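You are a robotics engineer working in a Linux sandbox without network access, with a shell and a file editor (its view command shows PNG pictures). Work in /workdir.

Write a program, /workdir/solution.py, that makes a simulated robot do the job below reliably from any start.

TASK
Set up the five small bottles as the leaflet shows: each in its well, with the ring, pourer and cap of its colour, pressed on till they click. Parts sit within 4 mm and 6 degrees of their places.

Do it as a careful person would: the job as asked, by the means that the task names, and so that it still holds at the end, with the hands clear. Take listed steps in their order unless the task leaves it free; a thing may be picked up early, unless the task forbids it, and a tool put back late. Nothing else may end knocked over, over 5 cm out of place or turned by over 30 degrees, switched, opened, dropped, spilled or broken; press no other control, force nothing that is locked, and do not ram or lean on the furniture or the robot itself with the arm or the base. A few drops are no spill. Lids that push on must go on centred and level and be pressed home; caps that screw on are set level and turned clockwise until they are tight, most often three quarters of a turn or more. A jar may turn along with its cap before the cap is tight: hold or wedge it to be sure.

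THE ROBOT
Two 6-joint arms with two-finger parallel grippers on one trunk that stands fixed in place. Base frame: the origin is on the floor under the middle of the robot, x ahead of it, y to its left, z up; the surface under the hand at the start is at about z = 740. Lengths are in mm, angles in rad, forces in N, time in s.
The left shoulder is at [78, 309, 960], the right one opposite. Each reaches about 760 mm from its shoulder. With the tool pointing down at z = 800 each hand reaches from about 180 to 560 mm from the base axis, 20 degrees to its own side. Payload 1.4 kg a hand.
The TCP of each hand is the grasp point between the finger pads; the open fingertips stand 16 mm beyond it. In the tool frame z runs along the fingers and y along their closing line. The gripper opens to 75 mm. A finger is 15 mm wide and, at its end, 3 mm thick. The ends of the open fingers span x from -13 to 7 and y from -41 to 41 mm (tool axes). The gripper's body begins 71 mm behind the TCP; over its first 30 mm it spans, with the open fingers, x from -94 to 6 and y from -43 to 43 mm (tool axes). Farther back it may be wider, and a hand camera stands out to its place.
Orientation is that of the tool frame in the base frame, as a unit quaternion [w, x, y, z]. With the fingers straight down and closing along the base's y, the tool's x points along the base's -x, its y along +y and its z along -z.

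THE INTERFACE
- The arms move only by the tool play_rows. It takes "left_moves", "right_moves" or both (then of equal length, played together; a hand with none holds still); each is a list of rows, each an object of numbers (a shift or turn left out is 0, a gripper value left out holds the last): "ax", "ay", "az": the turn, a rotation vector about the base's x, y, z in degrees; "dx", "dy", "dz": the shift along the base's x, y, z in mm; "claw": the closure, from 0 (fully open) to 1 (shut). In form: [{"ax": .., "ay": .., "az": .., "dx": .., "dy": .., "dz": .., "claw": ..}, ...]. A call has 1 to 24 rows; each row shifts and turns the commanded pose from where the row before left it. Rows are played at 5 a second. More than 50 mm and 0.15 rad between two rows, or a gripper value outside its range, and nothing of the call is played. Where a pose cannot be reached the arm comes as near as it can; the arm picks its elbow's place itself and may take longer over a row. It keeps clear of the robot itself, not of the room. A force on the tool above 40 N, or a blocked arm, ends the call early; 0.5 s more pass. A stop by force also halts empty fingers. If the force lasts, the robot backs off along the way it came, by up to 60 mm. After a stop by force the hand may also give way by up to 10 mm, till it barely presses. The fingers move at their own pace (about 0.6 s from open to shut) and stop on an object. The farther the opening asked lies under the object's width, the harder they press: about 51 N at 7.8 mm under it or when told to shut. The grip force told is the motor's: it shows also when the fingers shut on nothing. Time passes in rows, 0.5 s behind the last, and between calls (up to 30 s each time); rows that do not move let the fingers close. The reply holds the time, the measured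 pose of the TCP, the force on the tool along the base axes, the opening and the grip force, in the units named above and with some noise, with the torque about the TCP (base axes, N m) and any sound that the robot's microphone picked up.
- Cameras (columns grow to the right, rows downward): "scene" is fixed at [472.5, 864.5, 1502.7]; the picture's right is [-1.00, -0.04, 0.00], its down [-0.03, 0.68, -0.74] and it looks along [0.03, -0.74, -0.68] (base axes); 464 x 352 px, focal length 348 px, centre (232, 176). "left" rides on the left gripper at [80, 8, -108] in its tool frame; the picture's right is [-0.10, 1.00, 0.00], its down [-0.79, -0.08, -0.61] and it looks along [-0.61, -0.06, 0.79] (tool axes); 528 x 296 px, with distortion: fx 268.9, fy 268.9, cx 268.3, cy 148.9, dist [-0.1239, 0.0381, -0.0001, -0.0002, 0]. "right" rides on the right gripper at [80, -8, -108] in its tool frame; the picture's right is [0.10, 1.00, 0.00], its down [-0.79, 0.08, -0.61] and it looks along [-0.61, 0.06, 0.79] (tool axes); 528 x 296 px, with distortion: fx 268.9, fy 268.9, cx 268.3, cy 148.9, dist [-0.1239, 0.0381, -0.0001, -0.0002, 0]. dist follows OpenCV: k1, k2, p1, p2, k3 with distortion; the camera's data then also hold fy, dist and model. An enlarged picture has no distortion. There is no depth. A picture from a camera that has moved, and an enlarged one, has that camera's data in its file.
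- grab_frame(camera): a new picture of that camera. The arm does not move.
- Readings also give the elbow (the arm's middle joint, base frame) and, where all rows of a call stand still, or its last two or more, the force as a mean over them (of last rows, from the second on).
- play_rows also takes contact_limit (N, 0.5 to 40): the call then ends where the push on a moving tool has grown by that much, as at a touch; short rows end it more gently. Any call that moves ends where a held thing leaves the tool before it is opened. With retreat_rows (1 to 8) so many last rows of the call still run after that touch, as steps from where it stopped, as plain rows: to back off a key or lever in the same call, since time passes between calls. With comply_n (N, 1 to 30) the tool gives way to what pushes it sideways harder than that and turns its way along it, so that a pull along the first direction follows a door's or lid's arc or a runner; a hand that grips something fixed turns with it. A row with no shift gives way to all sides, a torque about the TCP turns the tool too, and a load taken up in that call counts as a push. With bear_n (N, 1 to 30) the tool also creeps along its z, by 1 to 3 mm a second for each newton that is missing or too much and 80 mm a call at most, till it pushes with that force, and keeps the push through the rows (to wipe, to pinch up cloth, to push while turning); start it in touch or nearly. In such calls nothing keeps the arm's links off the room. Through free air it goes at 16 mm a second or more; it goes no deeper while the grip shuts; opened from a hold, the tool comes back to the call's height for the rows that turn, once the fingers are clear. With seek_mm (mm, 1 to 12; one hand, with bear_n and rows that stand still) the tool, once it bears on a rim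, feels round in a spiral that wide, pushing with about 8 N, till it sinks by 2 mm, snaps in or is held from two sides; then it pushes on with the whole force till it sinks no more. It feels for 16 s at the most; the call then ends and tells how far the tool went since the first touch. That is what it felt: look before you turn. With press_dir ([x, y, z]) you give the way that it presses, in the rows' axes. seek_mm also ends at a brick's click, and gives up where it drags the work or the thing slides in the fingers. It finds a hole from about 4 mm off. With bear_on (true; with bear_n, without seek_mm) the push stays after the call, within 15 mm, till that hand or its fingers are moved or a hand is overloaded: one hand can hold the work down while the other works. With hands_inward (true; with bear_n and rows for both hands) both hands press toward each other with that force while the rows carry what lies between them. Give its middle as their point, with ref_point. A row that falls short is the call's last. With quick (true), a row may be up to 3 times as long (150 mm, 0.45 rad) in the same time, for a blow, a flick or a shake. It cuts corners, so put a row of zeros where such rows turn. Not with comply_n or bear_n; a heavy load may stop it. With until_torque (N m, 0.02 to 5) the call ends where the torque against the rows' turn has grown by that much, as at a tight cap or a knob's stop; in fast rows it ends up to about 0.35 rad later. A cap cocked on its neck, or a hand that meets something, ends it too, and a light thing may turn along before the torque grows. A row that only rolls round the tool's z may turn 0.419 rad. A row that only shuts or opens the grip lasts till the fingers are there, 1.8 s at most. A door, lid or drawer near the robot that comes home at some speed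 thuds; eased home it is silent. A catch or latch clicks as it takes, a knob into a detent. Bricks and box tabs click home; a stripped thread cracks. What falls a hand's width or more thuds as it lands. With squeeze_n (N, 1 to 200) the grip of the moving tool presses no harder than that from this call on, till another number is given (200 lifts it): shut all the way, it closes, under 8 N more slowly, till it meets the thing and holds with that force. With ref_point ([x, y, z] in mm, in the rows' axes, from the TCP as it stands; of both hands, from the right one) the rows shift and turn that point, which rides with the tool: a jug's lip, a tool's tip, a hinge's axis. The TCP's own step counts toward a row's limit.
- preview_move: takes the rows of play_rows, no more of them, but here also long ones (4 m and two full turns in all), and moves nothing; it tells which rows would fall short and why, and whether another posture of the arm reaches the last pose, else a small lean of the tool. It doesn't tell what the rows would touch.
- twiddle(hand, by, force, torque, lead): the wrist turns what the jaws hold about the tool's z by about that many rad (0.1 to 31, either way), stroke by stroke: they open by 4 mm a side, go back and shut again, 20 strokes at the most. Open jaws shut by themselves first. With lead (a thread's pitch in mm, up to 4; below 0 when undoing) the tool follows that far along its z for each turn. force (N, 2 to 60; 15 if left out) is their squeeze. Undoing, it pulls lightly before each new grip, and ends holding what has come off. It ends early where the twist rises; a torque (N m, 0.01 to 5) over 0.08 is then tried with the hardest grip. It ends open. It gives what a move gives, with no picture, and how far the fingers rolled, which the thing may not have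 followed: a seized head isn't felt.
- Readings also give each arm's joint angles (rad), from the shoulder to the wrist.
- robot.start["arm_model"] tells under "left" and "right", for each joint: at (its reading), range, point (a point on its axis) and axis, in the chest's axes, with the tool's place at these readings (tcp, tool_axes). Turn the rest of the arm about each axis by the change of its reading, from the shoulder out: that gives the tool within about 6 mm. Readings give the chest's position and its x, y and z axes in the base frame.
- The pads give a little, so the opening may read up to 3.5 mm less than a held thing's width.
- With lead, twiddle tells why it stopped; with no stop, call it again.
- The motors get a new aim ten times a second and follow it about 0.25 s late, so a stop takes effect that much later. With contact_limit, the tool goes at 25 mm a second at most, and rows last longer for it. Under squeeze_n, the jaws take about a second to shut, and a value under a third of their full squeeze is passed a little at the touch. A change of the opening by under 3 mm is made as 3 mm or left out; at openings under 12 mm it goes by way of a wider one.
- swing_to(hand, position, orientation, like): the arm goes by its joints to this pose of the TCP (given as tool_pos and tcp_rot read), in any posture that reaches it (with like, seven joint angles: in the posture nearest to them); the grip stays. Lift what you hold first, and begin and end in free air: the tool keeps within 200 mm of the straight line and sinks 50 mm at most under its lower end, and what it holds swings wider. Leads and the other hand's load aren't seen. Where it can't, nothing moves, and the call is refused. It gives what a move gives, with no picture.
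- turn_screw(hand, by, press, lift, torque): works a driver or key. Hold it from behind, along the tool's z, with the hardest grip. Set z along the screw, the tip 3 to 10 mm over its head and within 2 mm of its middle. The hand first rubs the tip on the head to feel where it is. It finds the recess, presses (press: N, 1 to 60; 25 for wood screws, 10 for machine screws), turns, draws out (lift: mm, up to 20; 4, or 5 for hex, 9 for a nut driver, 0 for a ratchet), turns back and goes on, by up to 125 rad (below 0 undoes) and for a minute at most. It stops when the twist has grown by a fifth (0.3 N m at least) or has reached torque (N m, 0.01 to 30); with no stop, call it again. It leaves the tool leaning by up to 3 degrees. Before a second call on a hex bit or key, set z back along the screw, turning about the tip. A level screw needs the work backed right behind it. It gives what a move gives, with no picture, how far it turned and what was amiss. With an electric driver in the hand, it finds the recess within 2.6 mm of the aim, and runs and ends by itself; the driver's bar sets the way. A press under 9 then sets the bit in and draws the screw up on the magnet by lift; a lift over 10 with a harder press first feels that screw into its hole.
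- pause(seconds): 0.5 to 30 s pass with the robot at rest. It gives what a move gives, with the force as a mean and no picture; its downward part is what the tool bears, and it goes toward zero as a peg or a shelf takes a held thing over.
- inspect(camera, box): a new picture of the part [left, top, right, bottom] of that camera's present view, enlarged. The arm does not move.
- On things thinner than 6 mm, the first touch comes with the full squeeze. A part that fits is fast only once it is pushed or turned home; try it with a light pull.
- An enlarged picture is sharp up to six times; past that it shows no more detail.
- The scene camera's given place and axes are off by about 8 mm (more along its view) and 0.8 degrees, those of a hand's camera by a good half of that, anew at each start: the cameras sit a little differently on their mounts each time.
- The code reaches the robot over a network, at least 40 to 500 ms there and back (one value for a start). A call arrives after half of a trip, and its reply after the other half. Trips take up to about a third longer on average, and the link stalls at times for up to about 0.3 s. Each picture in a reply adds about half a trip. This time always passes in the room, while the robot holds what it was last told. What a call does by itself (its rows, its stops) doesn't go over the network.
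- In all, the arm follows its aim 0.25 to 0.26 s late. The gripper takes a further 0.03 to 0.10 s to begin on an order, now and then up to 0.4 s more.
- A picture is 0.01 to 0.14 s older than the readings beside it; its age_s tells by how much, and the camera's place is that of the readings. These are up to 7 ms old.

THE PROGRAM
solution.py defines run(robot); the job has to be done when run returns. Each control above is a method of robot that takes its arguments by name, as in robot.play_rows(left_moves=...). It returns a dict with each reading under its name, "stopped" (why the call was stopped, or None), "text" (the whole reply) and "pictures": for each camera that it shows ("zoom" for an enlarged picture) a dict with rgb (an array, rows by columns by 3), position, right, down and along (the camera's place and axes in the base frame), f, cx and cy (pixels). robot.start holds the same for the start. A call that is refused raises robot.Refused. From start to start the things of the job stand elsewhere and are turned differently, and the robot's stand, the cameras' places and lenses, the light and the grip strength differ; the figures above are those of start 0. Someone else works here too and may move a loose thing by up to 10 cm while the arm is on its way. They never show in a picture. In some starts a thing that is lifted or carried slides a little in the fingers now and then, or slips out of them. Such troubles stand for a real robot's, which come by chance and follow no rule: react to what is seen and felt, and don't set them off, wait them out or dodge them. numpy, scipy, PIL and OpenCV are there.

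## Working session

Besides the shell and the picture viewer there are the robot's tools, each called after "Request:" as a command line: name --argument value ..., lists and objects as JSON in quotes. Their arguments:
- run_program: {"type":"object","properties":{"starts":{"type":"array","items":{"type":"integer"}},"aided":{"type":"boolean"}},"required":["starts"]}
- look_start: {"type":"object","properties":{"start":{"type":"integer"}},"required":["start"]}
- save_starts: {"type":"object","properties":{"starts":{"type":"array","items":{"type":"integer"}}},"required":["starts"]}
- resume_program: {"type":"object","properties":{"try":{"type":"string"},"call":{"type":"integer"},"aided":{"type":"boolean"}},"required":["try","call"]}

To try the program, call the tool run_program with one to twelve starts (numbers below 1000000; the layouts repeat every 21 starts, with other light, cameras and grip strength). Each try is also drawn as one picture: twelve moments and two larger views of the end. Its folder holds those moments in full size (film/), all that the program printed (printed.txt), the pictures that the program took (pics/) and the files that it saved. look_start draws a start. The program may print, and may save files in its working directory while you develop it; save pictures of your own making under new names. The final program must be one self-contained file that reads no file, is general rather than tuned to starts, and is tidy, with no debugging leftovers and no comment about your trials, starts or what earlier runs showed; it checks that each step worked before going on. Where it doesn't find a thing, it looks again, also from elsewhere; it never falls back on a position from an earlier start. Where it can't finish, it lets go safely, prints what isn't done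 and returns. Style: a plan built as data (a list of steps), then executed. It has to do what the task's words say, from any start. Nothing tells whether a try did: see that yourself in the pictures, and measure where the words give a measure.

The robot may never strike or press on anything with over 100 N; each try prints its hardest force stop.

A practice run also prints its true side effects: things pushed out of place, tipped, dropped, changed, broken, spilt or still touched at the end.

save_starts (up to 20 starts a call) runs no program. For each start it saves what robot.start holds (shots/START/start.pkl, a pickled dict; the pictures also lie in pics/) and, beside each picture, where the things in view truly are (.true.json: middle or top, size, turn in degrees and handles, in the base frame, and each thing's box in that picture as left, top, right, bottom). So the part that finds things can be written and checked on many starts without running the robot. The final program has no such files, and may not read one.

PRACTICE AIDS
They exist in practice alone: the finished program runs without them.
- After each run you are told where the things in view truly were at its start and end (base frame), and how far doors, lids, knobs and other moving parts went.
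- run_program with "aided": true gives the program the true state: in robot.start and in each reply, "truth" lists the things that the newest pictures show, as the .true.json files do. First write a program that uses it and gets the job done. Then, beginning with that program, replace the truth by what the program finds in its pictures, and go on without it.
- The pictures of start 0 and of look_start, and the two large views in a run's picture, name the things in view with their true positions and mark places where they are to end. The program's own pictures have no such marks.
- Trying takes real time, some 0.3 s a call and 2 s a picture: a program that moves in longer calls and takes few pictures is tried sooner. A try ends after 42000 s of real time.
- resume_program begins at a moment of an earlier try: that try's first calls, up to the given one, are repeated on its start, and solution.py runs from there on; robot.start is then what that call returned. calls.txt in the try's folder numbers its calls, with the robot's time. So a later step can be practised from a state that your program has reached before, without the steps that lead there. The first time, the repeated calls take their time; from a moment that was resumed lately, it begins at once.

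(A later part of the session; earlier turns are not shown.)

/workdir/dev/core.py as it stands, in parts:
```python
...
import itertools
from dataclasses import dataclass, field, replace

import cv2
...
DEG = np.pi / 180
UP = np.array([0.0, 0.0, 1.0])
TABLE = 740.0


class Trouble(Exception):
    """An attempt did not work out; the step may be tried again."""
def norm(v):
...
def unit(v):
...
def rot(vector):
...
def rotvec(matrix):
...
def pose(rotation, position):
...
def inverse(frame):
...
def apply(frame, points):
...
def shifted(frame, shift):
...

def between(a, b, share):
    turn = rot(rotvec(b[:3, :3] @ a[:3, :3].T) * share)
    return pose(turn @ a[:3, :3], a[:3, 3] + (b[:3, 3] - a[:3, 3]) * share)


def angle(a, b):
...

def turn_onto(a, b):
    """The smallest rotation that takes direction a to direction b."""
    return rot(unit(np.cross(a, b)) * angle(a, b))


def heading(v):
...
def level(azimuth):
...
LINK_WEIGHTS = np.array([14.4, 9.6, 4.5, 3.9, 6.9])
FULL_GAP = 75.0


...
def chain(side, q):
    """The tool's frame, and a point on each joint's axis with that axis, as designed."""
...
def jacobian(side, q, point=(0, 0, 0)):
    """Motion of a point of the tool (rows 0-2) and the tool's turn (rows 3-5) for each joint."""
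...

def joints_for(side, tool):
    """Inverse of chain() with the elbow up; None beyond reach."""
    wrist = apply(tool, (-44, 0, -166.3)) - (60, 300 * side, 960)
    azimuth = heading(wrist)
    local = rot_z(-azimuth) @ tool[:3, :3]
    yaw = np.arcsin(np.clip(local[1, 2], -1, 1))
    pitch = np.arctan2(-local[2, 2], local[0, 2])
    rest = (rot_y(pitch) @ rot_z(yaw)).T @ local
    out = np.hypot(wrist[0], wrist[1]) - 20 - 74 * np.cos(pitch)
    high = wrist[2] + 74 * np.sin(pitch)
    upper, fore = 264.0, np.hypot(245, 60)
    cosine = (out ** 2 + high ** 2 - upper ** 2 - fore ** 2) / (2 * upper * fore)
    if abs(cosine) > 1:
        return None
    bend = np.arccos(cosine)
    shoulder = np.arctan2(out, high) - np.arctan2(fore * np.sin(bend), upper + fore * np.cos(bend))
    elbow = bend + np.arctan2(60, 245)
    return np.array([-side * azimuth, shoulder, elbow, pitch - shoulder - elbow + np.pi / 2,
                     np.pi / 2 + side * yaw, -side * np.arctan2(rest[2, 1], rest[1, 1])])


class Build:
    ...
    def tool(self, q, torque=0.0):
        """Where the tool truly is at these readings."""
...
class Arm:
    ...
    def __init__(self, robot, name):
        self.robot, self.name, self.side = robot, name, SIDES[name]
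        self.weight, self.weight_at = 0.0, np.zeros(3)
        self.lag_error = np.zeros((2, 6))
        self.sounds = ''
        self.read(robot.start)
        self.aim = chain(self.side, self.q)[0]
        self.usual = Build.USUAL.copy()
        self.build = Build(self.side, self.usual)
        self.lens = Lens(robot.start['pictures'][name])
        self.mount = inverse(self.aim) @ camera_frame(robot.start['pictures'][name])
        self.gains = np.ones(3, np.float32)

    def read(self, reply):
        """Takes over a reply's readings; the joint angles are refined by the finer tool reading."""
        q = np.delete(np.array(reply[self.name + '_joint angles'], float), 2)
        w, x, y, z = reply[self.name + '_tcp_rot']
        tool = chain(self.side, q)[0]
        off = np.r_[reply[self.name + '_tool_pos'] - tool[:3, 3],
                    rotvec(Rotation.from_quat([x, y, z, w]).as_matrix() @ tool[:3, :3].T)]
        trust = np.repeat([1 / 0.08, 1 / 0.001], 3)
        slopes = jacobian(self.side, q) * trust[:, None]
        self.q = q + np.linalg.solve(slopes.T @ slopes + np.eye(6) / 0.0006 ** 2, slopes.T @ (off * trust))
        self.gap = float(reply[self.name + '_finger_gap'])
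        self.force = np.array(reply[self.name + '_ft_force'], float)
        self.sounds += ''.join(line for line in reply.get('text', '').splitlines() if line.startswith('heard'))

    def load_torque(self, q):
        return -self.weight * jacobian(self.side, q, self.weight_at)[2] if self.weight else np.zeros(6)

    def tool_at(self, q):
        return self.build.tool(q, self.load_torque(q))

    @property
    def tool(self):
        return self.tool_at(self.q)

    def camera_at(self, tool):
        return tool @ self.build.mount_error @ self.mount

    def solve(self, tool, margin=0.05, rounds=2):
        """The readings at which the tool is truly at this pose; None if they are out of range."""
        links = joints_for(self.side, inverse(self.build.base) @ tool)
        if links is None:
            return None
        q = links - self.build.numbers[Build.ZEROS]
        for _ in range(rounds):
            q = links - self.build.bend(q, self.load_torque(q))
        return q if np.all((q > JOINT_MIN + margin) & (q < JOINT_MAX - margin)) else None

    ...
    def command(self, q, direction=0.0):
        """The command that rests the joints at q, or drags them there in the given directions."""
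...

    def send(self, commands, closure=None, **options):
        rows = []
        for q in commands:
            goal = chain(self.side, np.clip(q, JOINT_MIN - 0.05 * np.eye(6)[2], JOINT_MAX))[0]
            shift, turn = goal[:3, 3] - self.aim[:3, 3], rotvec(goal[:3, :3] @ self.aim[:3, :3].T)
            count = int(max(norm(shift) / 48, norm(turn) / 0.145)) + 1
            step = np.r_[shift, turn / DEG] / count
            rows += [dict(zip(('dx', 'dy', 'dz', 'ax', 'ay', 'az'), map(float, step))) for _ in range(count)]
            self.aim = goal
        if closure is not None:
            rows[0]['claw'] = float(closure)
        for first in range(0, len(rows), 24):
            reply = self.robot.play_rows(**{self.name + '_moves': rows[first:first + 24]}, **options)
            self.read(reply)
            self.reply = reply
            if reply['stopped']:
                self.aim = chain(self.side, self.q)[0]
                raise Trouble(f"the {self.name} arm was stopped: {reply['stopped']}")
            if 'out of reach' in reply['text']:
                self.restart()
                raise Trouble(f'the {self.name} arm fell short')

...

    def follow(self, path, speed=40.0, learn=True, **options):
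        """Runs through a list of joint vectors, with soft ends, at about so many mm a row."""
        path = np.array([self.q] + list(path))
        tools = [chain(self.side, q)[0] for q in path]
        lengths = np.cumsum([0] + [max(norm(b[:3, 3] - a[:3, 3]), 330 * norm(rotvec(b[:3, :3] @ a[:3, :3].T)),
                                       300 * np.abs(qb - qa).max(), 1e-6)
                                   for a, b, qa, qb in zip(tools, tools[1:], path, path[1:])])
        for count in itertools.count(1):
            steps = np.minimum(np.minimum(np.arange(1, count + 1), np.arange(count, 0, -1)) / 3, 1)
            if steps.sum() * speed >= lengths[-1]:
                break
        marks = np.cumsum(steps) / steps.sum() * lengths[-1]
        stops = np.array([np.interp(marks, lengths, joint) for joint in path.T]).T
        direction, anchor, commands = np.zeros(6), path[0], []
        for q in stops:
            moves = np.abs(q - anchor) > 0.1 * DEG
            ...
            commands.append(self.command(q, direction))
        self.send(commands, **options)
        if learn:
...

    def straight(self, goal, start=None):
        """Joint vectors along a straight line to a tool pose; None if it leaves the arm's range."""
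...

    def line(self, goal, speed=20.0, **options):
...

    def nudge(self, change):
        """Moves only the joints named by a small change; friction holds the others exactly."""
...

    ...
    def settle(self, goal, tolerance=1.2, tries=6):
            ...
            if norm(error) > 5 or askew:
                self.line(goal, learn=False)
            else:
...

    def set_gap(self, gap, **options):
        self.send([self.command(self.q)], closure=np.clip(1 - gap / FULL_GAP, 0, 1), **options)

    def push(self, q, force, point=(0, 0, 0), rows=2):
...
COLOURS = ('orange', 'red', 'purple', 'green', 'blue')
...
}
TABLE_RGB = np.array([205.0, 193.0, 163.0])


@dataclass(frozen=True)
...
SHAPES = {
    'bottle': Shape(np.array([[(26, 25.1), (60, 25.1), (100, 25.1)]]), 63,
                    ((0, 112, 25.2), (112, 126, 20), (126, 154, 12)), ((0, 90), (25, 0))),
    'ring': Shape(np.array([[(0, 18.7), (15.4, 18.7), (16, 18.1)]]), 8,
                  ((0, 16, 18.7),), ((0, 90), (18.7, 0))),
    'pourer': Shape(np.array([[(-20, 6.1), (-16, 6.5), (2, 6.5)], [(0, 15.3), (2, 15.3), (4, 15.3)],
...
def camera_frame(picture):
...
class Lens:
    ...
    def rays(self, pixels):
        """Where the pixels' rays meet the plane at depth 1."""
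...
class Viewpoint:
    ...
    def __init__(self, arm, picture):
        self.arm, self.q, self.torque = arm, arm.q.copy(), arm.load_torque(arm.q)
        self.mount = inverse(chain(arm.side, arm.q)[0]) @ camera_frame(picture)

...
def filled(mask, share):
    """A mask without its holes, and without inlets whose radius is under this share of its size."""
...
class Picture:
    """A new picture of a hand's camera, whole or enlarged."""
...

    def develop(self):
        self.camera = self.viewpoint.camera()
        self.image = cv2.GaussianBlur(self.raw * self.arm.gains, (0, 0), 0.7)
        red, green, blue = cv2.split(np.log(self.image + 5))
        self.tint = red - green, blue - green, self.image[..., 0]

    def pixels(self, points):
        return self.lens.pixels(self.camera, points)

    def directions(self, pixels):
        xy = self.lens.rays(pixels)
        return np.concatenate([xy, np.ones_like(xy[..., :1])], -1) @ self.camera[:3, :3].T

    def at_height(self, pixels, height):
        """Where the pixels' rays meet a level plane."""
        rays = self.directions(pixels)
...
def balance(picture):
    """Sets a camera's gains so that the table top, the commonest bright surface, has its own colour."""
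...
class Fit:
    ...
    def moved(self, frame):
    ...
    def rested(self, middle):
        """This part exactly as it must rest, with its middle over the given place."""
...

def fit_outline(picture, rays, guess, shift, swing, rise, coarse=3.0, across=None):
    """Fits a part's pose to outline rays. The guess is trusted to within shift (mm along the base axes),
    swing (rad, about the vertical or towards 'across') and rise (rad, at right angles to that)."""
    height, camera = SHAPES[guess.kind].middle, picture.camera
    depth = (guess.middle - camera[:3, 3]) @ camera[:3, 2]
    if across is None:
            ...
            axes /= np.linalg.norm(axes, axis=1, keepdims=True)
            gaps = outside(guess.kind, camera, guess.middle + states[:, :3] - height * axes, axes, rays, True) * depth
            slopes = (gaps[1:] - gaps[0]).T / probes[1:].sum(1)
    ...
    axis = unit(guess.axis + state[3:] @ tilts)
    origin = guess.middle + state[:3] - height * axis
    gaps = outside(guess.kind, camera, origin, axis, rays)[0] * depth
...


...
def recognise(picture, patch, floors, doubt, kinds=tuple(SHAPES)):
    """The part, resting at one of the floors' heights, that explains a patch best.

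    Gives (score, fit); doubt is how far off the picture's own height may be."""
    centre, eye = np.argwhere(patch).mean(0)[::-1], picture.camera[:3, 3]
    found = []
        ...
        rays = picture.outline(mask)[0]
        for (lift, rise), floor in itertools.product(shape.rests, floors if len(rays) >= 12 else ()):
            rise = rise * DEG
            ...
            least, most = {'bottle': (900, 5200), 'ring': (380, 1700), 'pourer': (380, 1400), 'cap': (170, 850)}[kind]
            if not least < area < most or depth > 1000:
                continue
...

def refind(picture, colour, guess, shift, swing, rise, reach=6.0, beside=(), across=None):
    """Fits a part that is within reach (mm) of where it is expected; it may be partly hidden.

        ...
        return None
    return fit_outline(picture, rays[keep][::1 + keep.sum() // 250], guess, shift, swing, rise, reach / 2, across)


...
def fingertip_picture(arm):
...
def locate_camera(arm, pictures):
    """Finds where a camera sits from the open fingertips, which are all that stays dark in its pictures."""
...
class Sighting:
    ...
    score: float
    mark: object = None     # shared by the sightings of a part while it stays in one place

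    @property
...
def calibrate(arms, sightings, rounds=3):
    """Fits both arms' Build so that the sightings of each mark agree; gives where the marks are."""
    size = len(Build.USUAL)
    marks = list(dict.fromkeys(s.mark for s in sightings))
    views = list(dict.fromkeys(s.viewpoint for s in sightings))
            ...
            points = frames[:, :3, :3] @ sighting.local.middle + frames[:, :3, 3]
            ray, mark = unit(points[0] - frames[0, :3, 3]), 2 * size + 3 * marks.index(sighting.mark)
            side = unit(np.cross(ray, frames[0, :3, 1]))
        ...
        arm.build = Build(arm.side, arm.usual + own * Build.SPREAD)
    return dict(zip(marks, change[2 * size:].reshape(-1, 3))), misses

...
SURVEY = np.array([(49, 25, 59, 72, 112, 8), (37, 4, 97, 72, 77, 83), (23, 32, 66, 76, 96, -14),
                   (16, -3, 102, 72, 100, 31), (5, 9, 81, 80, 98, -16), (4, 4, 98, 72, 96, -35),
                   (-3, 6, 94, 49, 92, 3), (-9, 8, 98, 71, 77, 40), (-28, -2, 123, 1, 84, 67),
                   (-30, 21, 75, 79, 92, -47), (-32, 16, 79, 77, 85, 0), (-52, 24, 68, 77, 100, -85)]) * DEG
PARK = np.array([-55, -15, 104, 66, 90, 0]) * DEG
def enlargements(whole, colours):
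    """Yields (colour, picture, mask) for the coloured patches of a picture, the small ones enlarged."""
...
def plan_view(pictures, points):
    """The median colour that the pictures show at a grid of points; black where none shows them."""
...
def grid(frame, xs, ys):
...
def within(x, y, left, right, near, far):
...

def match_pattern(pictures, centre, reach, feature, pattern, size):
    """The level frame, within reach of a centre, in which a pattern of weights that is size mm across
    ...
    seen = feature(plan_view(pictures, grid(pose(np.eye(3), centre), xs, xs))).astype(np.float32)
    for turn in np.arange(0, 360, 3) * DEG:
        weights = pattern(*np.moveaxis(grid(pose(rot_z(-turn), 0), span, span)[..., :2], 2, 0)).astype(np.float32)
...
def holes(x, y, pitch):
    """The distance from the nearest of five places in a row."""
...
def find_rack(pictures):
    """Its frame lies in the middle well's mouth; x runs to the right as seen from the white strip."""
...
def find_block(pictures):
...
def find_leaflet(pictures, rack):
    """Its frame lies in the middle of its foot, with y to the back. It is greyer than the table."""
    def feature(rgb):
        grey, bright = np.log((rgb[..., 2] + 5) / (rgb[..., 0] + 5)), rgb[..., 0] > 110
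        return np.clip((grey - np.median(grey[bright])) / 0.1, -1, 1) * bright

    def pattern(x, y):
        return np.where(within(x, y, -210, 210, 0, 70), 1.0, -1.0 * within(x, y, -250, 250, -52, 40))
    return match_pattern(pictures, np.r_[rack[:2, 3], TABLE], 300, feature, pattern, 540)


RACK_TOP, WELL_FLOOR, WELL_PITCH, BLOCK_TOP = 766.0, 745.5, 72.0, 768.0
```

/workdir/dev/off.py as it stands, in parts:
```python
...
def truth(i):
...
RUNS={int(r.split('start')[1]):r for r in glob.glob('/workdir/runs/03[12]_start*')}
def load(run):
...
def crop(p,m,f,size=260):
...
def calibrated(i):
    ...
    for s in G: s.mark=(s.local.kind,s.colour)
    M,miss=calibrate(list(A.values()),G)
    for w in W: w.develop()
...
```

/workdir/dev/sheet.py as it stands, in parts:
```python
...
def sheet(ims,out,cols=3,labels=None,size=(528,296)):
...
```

View /workdir/pics/sheet.png

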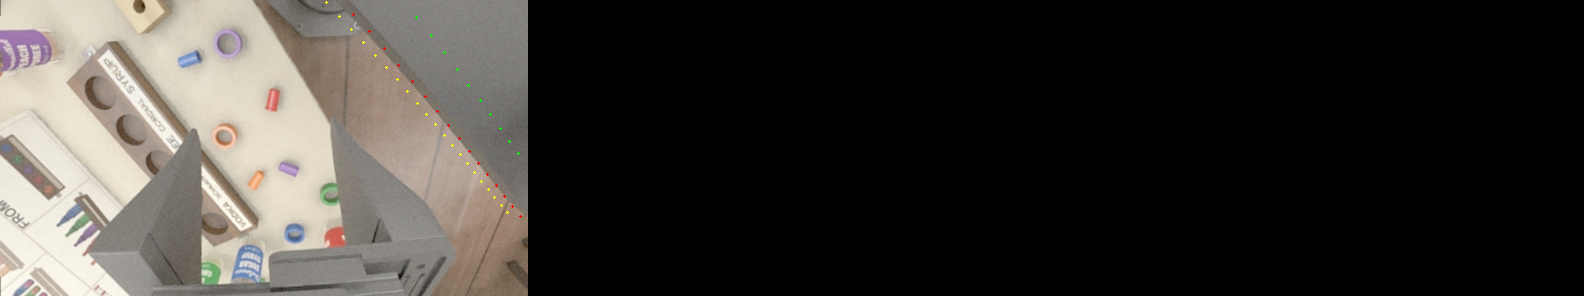

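```bash
cd /workdir; python3 - <<'E'
import re
def sub(f,a,b,n=1):
    s=open(f).read();assert s.count(a)>=1,(f,a);open(f,'w').write(s.replace(a,b) if n==0 else s.replace(a,b,n))
g='src/a_geometry.py'
sub(g,"from dataclasses import dataclass, field, replace\n","from dataclasses import dataclass, replace\nfrom functools import cached_property\n")
sub(g,"TABLE = 740.0\n","TABLE, RACK_TOP, BLOCK_TOP, WELL_FLOOR, WELL_PITCH = 740.0, 766.0, 768.0, 745.5, 72.0\n")
sub(g,'''def between(''','''def backed(tool, distance):
    return shifted(tool, -distance * tool[:3, 2])


def between(''')
sub(g,'''def turn_onto(a, b):
    """The smallest rotation that takes direction a to direction b."""
    return rot(unit(np.cross(a, b)) * angle(a, b))
''','''def triad(first, second):
    third = unit(np.cross(first, second))
    return np.column_stack([first, np.cross(third, first), third])
''')
b='src/b_arm.py'
sub(b,'''def joints_for(side, tool):''','''def wrist_place(q):
    """How far out from the shoulder, and how far above it, the wrist's first joint is."""
    bent = q[1] + q[2] - ELBOW_KINK
    return UPPER_ARM * np.array([np.sin(q[1]), np.cos(q[1])]) + FOREARM * np.array([np.sin(bent), np.cos(bent)])


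def shoulder_and_elbow(out, high):
    """Inverse of wrist_place() with the elbow up; None beyond reach."""
    cosine = (out ** 2 + high ** 2 - UPPER_ARM ** 2 - FOREARM ** 2) / (2 * UPPER_ARM * FOREARM)
    if abs(cosine) > 1:
        return None
    bend = np.arccos(cosine)
    return np.arctan2(out, high) - np.arctan2(FOREARM * np.sin(bend), UPPER_ARM + FOREARM * cosine), bend + ELBOW_KINK


def joints_for(side, tool):''')
s=open(b).read()
i=s.index("    out = np.hypot(wrist[0], wrist[1]) - 20");j=s.index("    return np.array([-side * azimuth")
s=s[:i]+'''    angles = shoulder_and_elbow(np.hypot(wrist[0], wrist[1]) - 20 - 74 * np.cos(pitch), wrist[2] + 74 * np.sin(pitch))
    if angles is None:
        return None
    shoulder, elbow = angles
'''+s[j:]
s=s.replace('"""Inverse of chain() with the elbow up; None beyond reach."""','"""Inverse of chain(); None beyond reach."""')
s=s.replace("FULL_GAP = 75.0\n","UPPER_ARM, FOREARM, ELBOW_KINK = 264.0, np.hypot(245, 60), np.arctan2(60, 245)\nFULL_GAP = 75.0\n")
s=s.replace('''        self.weight, self.weight_at = 0.0, np.zeros(3)
''','''        self.held, self.weight = None, 0.0      # the part in the fingers, in the tool's frame, and what they bear
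''')
s=s.replace('''    def read(self, reply):
        """Takes over a reply's readings; the joint angles are refined by the finer tool reading."""''','''    def read(self, reply, turned=True):
        """Takes over a reply's readings; the joint angles are refined by the finer tool reading.

        While the first joint is not driven, its reading only wanders in the play of its gear."""''')
s=s.replace('''        self.q = q + np.linalg.solve(slopes.T @ slopes + np.eye(6) / 0.0006 ** 2, slopes.T @ (off * trust))
''','''        self.reading = q + np.linalg.solve(slopes.T @ slopes + np.eye(6) / 0.0006 ** 2, slopes.T @ (off * trust))
        steady = not turned and abs(self.reading[0] - self.q[0]) < 0.3 * DEG
        self.q = np.r_[self.q[0] if steady else self.reading[0], self.reading[1:]]
''')
s=s.replace('''        self.force = np.array(reply[self.name + '_ft_force'], float)
''','')
s=s.replace('''        return -self.weight * jacobian(self.side, q, self.weight_at)[2] if self.weight else np.zeros(6)''','''        return -self.weight * jacobian(self.side, q, self.held.middle)[2] if self.weight else np.zeros(6)''')
s=s.replace('''    def camera_at(self, tool):
        return tool @ self.build.mount_error @ self.mount
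''','''    @property
    def camera_in_tool(self):
        return self.build.mount_error @ self.mount

    @property
    def outward(self):
        """The level direction of the plane in which the arm bends."""
        return self.build.base[:3, :3] @ level(-self.side * (self.q[0] + self.build.numbers[0]))
''')
s=s.replace('''    def send(self, commands, closure=None, **options):
        rows = []''','''    def send(self, commands, closure=None):
        rows, turned = [], np.abs(np.array(commands)[:, 0] - self.command(self.q)[0]).max() > 0.15 * DEG''')
s=s.replace("            rows[0]['claw'] = float(closure)\n","            rows.append({'claw': float(closure)})\n")
s=s.replace('''rows[first:first + 24]}, **options)
            self.read(reply)
            self.reply = reply
            if reply['stopped']:
                self.aim = chain(self.side, self.q)[0]''','''rows[first:first + 24]})
            self.read(reply, turned)
            if reply['stopped']:
                self.aim = chain(self.side, self.reading)[0]''')
s=s.replace("def follow(self, path, speed=40.0, learn=True, **options):","def follow(self, path, speed=40.0, learn=True):").replace("self.send(commands, **options)","self.send(commands)")
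i=s.index("    def straight(");j=s.index("    def nudge(")
s=s[:i]+'''    def line(self, goal, speed=20.0, planar=False):
        """Goes straight to a tool pose; if planar, only the joints that bend the arm in its plane take part."""
        start = self.tool
        count = int(max(norm(goal[:3, 3] - start[:3, 3]) / 15, norm(rotvec(goal[:3, :3] @ start[:3, :3].T)) / 0.08)) + 1
        path = [self.solve(between(start, goal, k / count), 0.0) for k in range(1, count + 1)]
        if path[-1] is None:
            raise Trouble(f'the {self.name} arm cannot go straight there')
        moving = np.array([not planar, True, True, True, not planar, not planar])
        self.follow([np.where(moving, q, self.q) for q in path if q is not None], speed, learn=speed > 10)

    def rest(self):
        self.send([self.command(self.q)])

'''+s[j:]
s=s.replace("self.line(goal, learn=False)","self.line(goal, 10)")
s=s.replace('''    def set_gap(self, gap, **options):
        self.send([self.command(self.q)], closure=np.clip(1 - gap / FULL_GAP, 0, 1), **options)
''','''    def lowered(self, q, distance):
        """The posture that the shoulder alone, the smoothest way down, makes of q."""
        return q + np.eye(6)[1] * distance / abs(jacobian(self.side, q)[2, 1])

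    def set_gap(self, gap):
        self.send([self.command(self.q)], closure=np.clip(1 - gap / FULL_GAP, 0, 1))
''')
open(b,'w').write(s)

c='src/c_vision.py'
sub(c,"inverse(chain(arm.side, arm.q)[0]) @ camera_frame(picture)","inverse(chain(arm.side, arm.reading)[0]) @ camera_frame(picture)")
sub(c,'''    def develop(self):
        self.camera = self.viewpoint.camera()
        self.image = cv2.GaussianBlur(self.raw * self.arm.gains, (0, 0), 0.7)
        red, green, blue = cv2.split(np.log(self.image + 5))
        self.tint = red - green, blue - green, self.image[..., 0]
''','''    def develop(self):
        """Takes over the arm's latest calibration."""
        self.camera = self.viewpoint.camera()
        for name in ('image', 'tint'):
            self.__dict__.pop(name, None)

    @cached_property
    def image(self):
        return cv2.GaussianBlur(self.raw * self.arm.gains, (0, 0), 0.7)

    @cached_property
    def tint(self):
        red, green, blue = cv2.split(np.log(self.image + 5))
        return red - green, blue - green, self.image[..., 0]
''')
sub(c,'''    """The part, resting at one of the floors' heights, that explains a patch best.

    Gives (score, fit); doubt is how far off the picture's own height may be."""''','''    """The resting part that explains a patch best, as (score, fit).

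    floors(place) tells at which heights parts can rest; doubt is how far off the picture's own height may be."""''')
sub(c,"itertools.product(shape.rests, floors if len(rays) >= 12 else ())","itertools.product(shape.rests, FLOORS if len(rays) >= 12 else ())")
sub(c,"if not least < area < most or depth > 1000:","if not least < area < most or depth > 1000 or floor not in floors(middle):")
sub(c,"TABLE_RGB = np.array([205.0, 193.0, 163.0])\n","TABLE_RGB = np.array([205.0, 193.0, 163.0])\nFLOORS = (TABLE, WELL_FLOOR, RACK_TOP, BLOCK_TOP)\n")
sub(c,'''def fit_outline(picture, rays, guess, shift, swing, rise, coarse=3.0, across=None):
    """Fits a part's pose to outline rays. The guess is trusted to within shift (mm along the base axes),
    swing (rad, about the vertical or towards 'across') and rise (rad, at right angles to that)."""
    height, camera = SHAPES[guess.kind].middle, picture.camera
''','''def fit_outline(picture, rays, guess, shift, swing, rise, coarse=3.0, across=None, pivot=None):
    """Fits a part's pose to outline rays. The guess is trusted to within shift (mm along the base axes, at the
    pivot's height), swing (rad, about the vertical or towards 'across') and rise (rad, at right angles to that)."""
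    height, camera = SHAPES[guess.kind].middle if pivot is None else pivot, picture.camera
    anchor = guess.origin + height * guess.axis
''')
sub(c,"camera, guess.middle + states[:, :3] - height * axes","camera, anchor + states[:, :3] - height * axes")
sub(c,"origin = guess.middle + state[:3] - height * axis","origin = anchor + state[:3] - height * axis")
sub(c,"def refind(picture, colour, guess, shift, swing, rise, reach=6.0, beside=(), across=None):","def refind(picture, colour, guess, shift, swing, rise, reach=6.0, beside=(), **options):")
sub(c,"guess, shift, swing, rise, reach / 2, across)","guess, shift, swing, rise, reach / 2, **options)")
d='src/d_scene.py'
sub(d,"\n\nRACK_TOP, WELL_FLOOR, WELL_PITCH, BLOCK_TOP = 766.0, 745.5, 72.0, 768.0\n","")
sub(d,"def match_pattern(pictures, centre, reach, feature, pattern, size):","def match_pattern(pictures, centre, reach, feature, pattern, size, turns=(0, 2 * np.pi)):")
sub(d,"for turn in np.arange(0, 360, 3) * DEG:","for turn in np.arange(*turns, 3 * DEG):")
sub(d,'''        grey, bright = np.log((rgb[..., 2] + 5) / (rgb[..., 0] + 5)), rgb[..., 0] > 110
        return np.clip((grey - np.median(grey[bright])) / 0.1, -1, 1) * bright
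''','''        grey, pale = np.log((rgb[..., 2] + 5) / (rgb[..., 0] + 5)), rgb.min(2) > np.maximum(0.66 * rgb.max(2), 90)
        return np.clip((grey - np.median(grey[pale])) / 0.1, -1, 1) * pale
''')
sub(d,"    return match_pattern(pictures, np.r_[rack[:2, 3], TABLE], 300, feature, pattern, 540)","    facing = heading(rack[:3, 0]) + np.array([-45, 45]) * DEG\n    return match_pattern(pictures, np.r_[rack[:2, 3], TABLE], 300, feature, pattern, 540, facing)")
E
cat >> src/d_scene.py <<'E'


def find_table(pictures):
    """Places on the table top, each as x, y and its distance from the table's edge."""
    points = grid(pose(np.eye(3), (0, 0, TABLE)), np.arange(100, 900, 5.0), np.arange(-800, 900, 5.0))
    tint = np.log((plan_view(pictures, points) + 5) / (TABLE_RGB + 5))
    bare = (tint.mean(2) > -0.4) & (np.ptp(tint, axis=2) < 0.16)
    labels = ndimage.label(ndimage.binary_opening(bare, iterations=2))[0]
    top = filled(np.pad(labels == np.bincount(labels[labels > 0], minlength=1).argmax(), 20).astype(np.uint8), 0.08)
    inside = 5 * cv2.distanceTransform(top, cv2.DIST_L2, 5)[20:-20, 20:-20]
    return np.dstack([points[..., :2], inside])[::3, ::3][inside[::3, ::3] > 0]


class Scene:
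    """What is known of the table: the furniture's frames, and each part's pose under its (kind, colour)."""

    def __init__(self, arms):
        self.arms, self.things, self.fitted = arms, {}, set()
        self.rack = self.block = self.leaflet = self.table = None

    def well(self, colour):
        return apply(self.rack, ((COLOURS.index(colour) - 2) * WELL_PITCH, 0, WELL_FLOOR - RACK_TOP))

    def floors(self, place):
        if self.rack is None:
            return [TABLE]
        x, y, _ = apply(inverse(self.rack), place)
        if within(x, y, -185, 185, -62, 32):
            return [WELL_FLOOR if holes(x, y, WELL_PITCH) < 18 else RACK_TOP]
        return [BLOCK_TOP if within(*apply(inverse(self.block), place)[:2], -115, 115, -19, 19) else TABLE]

    def sweep(self, arm):
        """Pictures from all survey postures: the whole views, and the coloured patches with their pictures."""
        wholes, tips, patches = [], [], []
        for index, q in enumerate(SURVEY):
            arm.follow([q])
            arm.rest()
            wholes.append(Picture(arm))
            if index == 0:
                balance(wholes[0])
            patches += enlargements(wholes[-1], COLOURS)
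            if index % 2 == 0:
                tips.append(fingertip_picture(arm))
            for picture in wholes + [patch[1] for patch in patches]:
                picture.forget()
        arm.follow([PARK])
        locate_camera(arm, tips)
        return wholes, patches

    def survey(self):
        """Looks over the whole table with both hands, which also calibrates them."""
        wholes, sightings, doubtful = [], [], []
        for arm in self.arms[1:]:
            arm.follow([PARK])
        for arm in self.arms:
            views, patches = self.sweep(arm)
            wholes += views
            for colour, picture, mask in patches:
                picture.develop()
                score, fit = recognise(picture, mask, self.floors, 12.0)
                if score > SURE:
                    sightings.append(Sighting(colour, picture.viewpoint, fit.moved(inverse(picture.camera)), score))
                else:
                    doubtful.append((colour, picture, mask))
                picture.forget()
        if len(sightings) < 20:
            raise Trouble('too few parts were seen')
        for key, place in calibrate(self.arms, sightings).items():
            best = max((sighting for sighting in sightings if sighting.key == key), key=lambda sighting: sighting.score)
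            self.things[key] = best.fit.rested(place if norm(place - best.fit.middle) < 8 else best.fit.middle)
        for picture in wholes:
            picture.develop()
        self.table, self.block, (score, self.rack) = find_table(wholes), find_block(wholes)[1], find_rack(wholes)
        self.leaflet = find_leaflet(wholes, self.rack)[1]
        if score < 0.25:
            raise Trouble('the rack was not seen')
        self.add_missing(doubtful)

    def add_missing(self, patches):
        """Takes the best of the patches that may show a part whose place is not known."""
        found = []
        for colour, picture, mask in patches:
            if any((kind, colour) not in self.things for kind in SHAPES):
                picture.develop()
                found.append((*recognise(picture, mask, self.floors, 2.5), colour))
                picture.forget()
        for score, fit, colour in sorted(found, key=lambda item: -item[0]):
            taken = score < LIKELY or any(own == colour and norm(other.middle - fit.middle) < (45 if kind == 'bottle' else 18)
                                          for (kind, own), other in self.things.items())
            if not taken and (fit.kind, colour) not in self.things:
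                self.things[fit.kind, colour] = fit.rested(fit.middle)
E
python3 - <<'E'
def sub(f,a,b,n=1):
    s=open(f).read();assert s.count(a)>=1,(f,a);open(f,'w').write(s.replace(a,b) if n==0 else s.replace(a,b,n))
c='/workdir/src/c_vision.py'
sub(c,'''        self.camera = self.viewpoint.camera()
        for name in''','''        self.camera = self.viewpoint.camera()
        self.forget()

    def forget(self):
        for name in''')
sub(c,"    mark: object = None     # shared by the sightings of a part while it stays in one place\n",'''
    @property
    def key(self):
        return self.local.kind, self.colour
''')
sub(c,"s.mark for s in","s.key for s in");sub(c,"sighting.mark","sighting.key")
sub(c,"sightings of each mark agree; gives where the marks are","sightings of each part agree; gives where the parts are")
sub(c,"    return dict(zip(marks, change[2 * size:].reshape(-1, 3))), misses","    return dict(zip(marks, change[2 * size:].reshape(-1, 3)))")
sub(c,"FLOORS = (","SURE, LIKELY = 0.8, 0.66        # scores of recognise()\nFLOORS = (")
E
python3 build.py
cat > dev/t14.py <<'E'
# offline survey -> /tmp/scene{i}.pkl
from off import *
import core
for i in map(int,sys.argv[1:]):
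    rb,A=load(RUNS[i]);t0=time.time();P={h:([],[]) for h in A};first=set()
    for a in rb.views(A):
        w=Picture(a)
        if a not in first: balance(w);first.add(a)
        P[a.name][0].append(w);P[a.name][1].extend(enlargements(w,COLOURS))
        for p in P[a.name][1]: p[1].forget()
    for a in A.values(): a.follow=lambda *x:None
    S=Scene(list(A.values()));S.sweep=lambda a:P[a.name];S.survey();T=truth(i)
    def d(F): return np.r_[F[:2,3],heading(F[:3,0])/DEG]
    print(i,'%.0fs'%(time.time()-t0),'lost',[(k,c) for k in SHAPES for c in COLOURS if (k,c) not in S.things],'off',[(k,f.middle-T[k]['centre']) for k,f in S.things.items() if k in T and norm((f.middle-T[k]['centre'])[:2])>25],'leaf',d(inverse(S.rack)@S.leaflet),'table',len(S.table),[(k,f.rest) for k,f in S.things.items() if f.rest[0]>760])
    del S.sweep
    for a in A.values(): a.robot=None;del a.follow;a.q=PARK.copy()
    pickle.dump(S,open(f'/tmp/scene{i}.pkl','wb'))
E
(python3 dev/t14.py 0 1 5 7 & python3 dev/t14.py 10 12 14 17; wait)
```

```text
10 14s lost [('pourer', 'purple')] off [] leaf [  0.05 158.49   1.51] table 3509 []
12 12s lost [] off [] leaf [  4.3  157.76   3.37] table 3878 []
14 15s lost [] off [] leaf [ -3.05 156.94   1.09] table 3417 [(('pourer', 'orange'), (765.5, 1.5707963267948966))]
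17 14s lost [] off [] leaf [ -8.4  156.63   3.01] table 3534 []
0 14s lost [] off [] leaf [ -5.6  159.7    0.74] table 3074 []
1 15s lost [] off [] leaf [  9.42 159.36   0.52] table 3051 []
5 13s lost [] off [] leaf [-69.02 155.66   2.99] table 3378 []
7 13s lost [('ring', 'green')] off [] leaf [  2.44 157.54   1.66] table 3346 []
```

```bash
cd /workdir; sed -i 's/    for s in G: s.mark=.*//; s/M,miss=calibrate/M=calibrate/' dev/off.py; cat > dev/t15.py <<'E'
from off import *
ims=[]
for i in (5,10):
    S=pickle.load(open(f'/tmp/scene{i}.pkl','rb'));rb,A=load(RUNS[i]);W=[];first=set()
    for a,b in zip(A.values(),S.arms): a.build=b.build;a.gains=b.gains
    for a in rb.views(A):
        w=Picture(a);W.append(w)
        if i==10:
            for c,p,m in enlargements(w,['purple']):
                if norm(p.at_height(np.argwhere(m).mean(0)[::-1],770)-S.well('red'))<50:
                    sc,f=recognise(p,m,S.floors,2.5);print(sc,f and (f.kind,f.origin-S.well('red'),f.axis,f.misfit));ims.append(crop(p,m,f))
    if i==5:
        rgb=plan_view(W,grid(shifted(S.rack,-26*UP),np.arange(-400,400,1.5),np.arange(400,-40,-1.5)));ims.append(rgb.clip(0,255).astype(np.uint8))
        grey, pale = np.log((rgb[..., 2] + 5) / (rgb[..., 0] + 5)), rgb.min(2) > np.maximum(0.66 * rgb.max(2), 90)
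        ims.append(np.repeat((np.clip((grey - np.median(grey[pale])) / 0.1, -1, 1) * pale*127+127).astype(np.uint8)[...,None],3,2))
sheet(ims,'pics/sheet.png',4,size=(400,260))
E
python3 dev/t15.py
```

```text
0.501153581410357 ('pourer', array([-12.97,  -0.05,  16.86]), array([ 0.75,  0.59, -0.31]), 0.5246025752123511)
0.6072709720741398 ('pourer', array([-13.9 ,  -2.58,  18.47]), array([ 0.95, -0.03, -0.31]), 0.41968083697772113)
0.6105115396023869 ('pourer', array([-24.23,  -3.71,  28.95]), array([-0.,  0.,  1.]), 0.4643281064236837)
0.6543601719711737 ('pourer', array([-19.41,  -5.24,  21.91]), array([-0.,  0.,  1.]), 0.37264849741479045)
0.5859438400008872 ('pourer', array([-17.15,  -4.43,  18.95]), array([ 0.95,  0.1 , -0.31]), 0.40375788798597584)
0.6155489296987687 ('pourer', array([-15.74,  -7.19,  18.74]), array([ 0.89, -0.33, -0.31]), 0.38737752598273567)
0.5761832754842429 ('pourer', array([-26.01, -12.1 ,  33.17]), array([ 0.67,  0.67, -0.31]), 0.5537221667644083)
0.03599413131175335 ('cap', array([-15.4 , -31.91,  29.5 ]), array([-0.58,  0.81, -0.03]), 0.6074840316914669)
0.5603565142036163 ('pourer', array([-21.15, -11.  ,  23.97]), array([-0., -0.,  1.]), 0.3339241833590466)
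0.5466290818083331 ('cap', array([-31.68, -11.86,  29.23]), array([ 0.79,  0.62, -0.04]), 0.4283465869219114)
```

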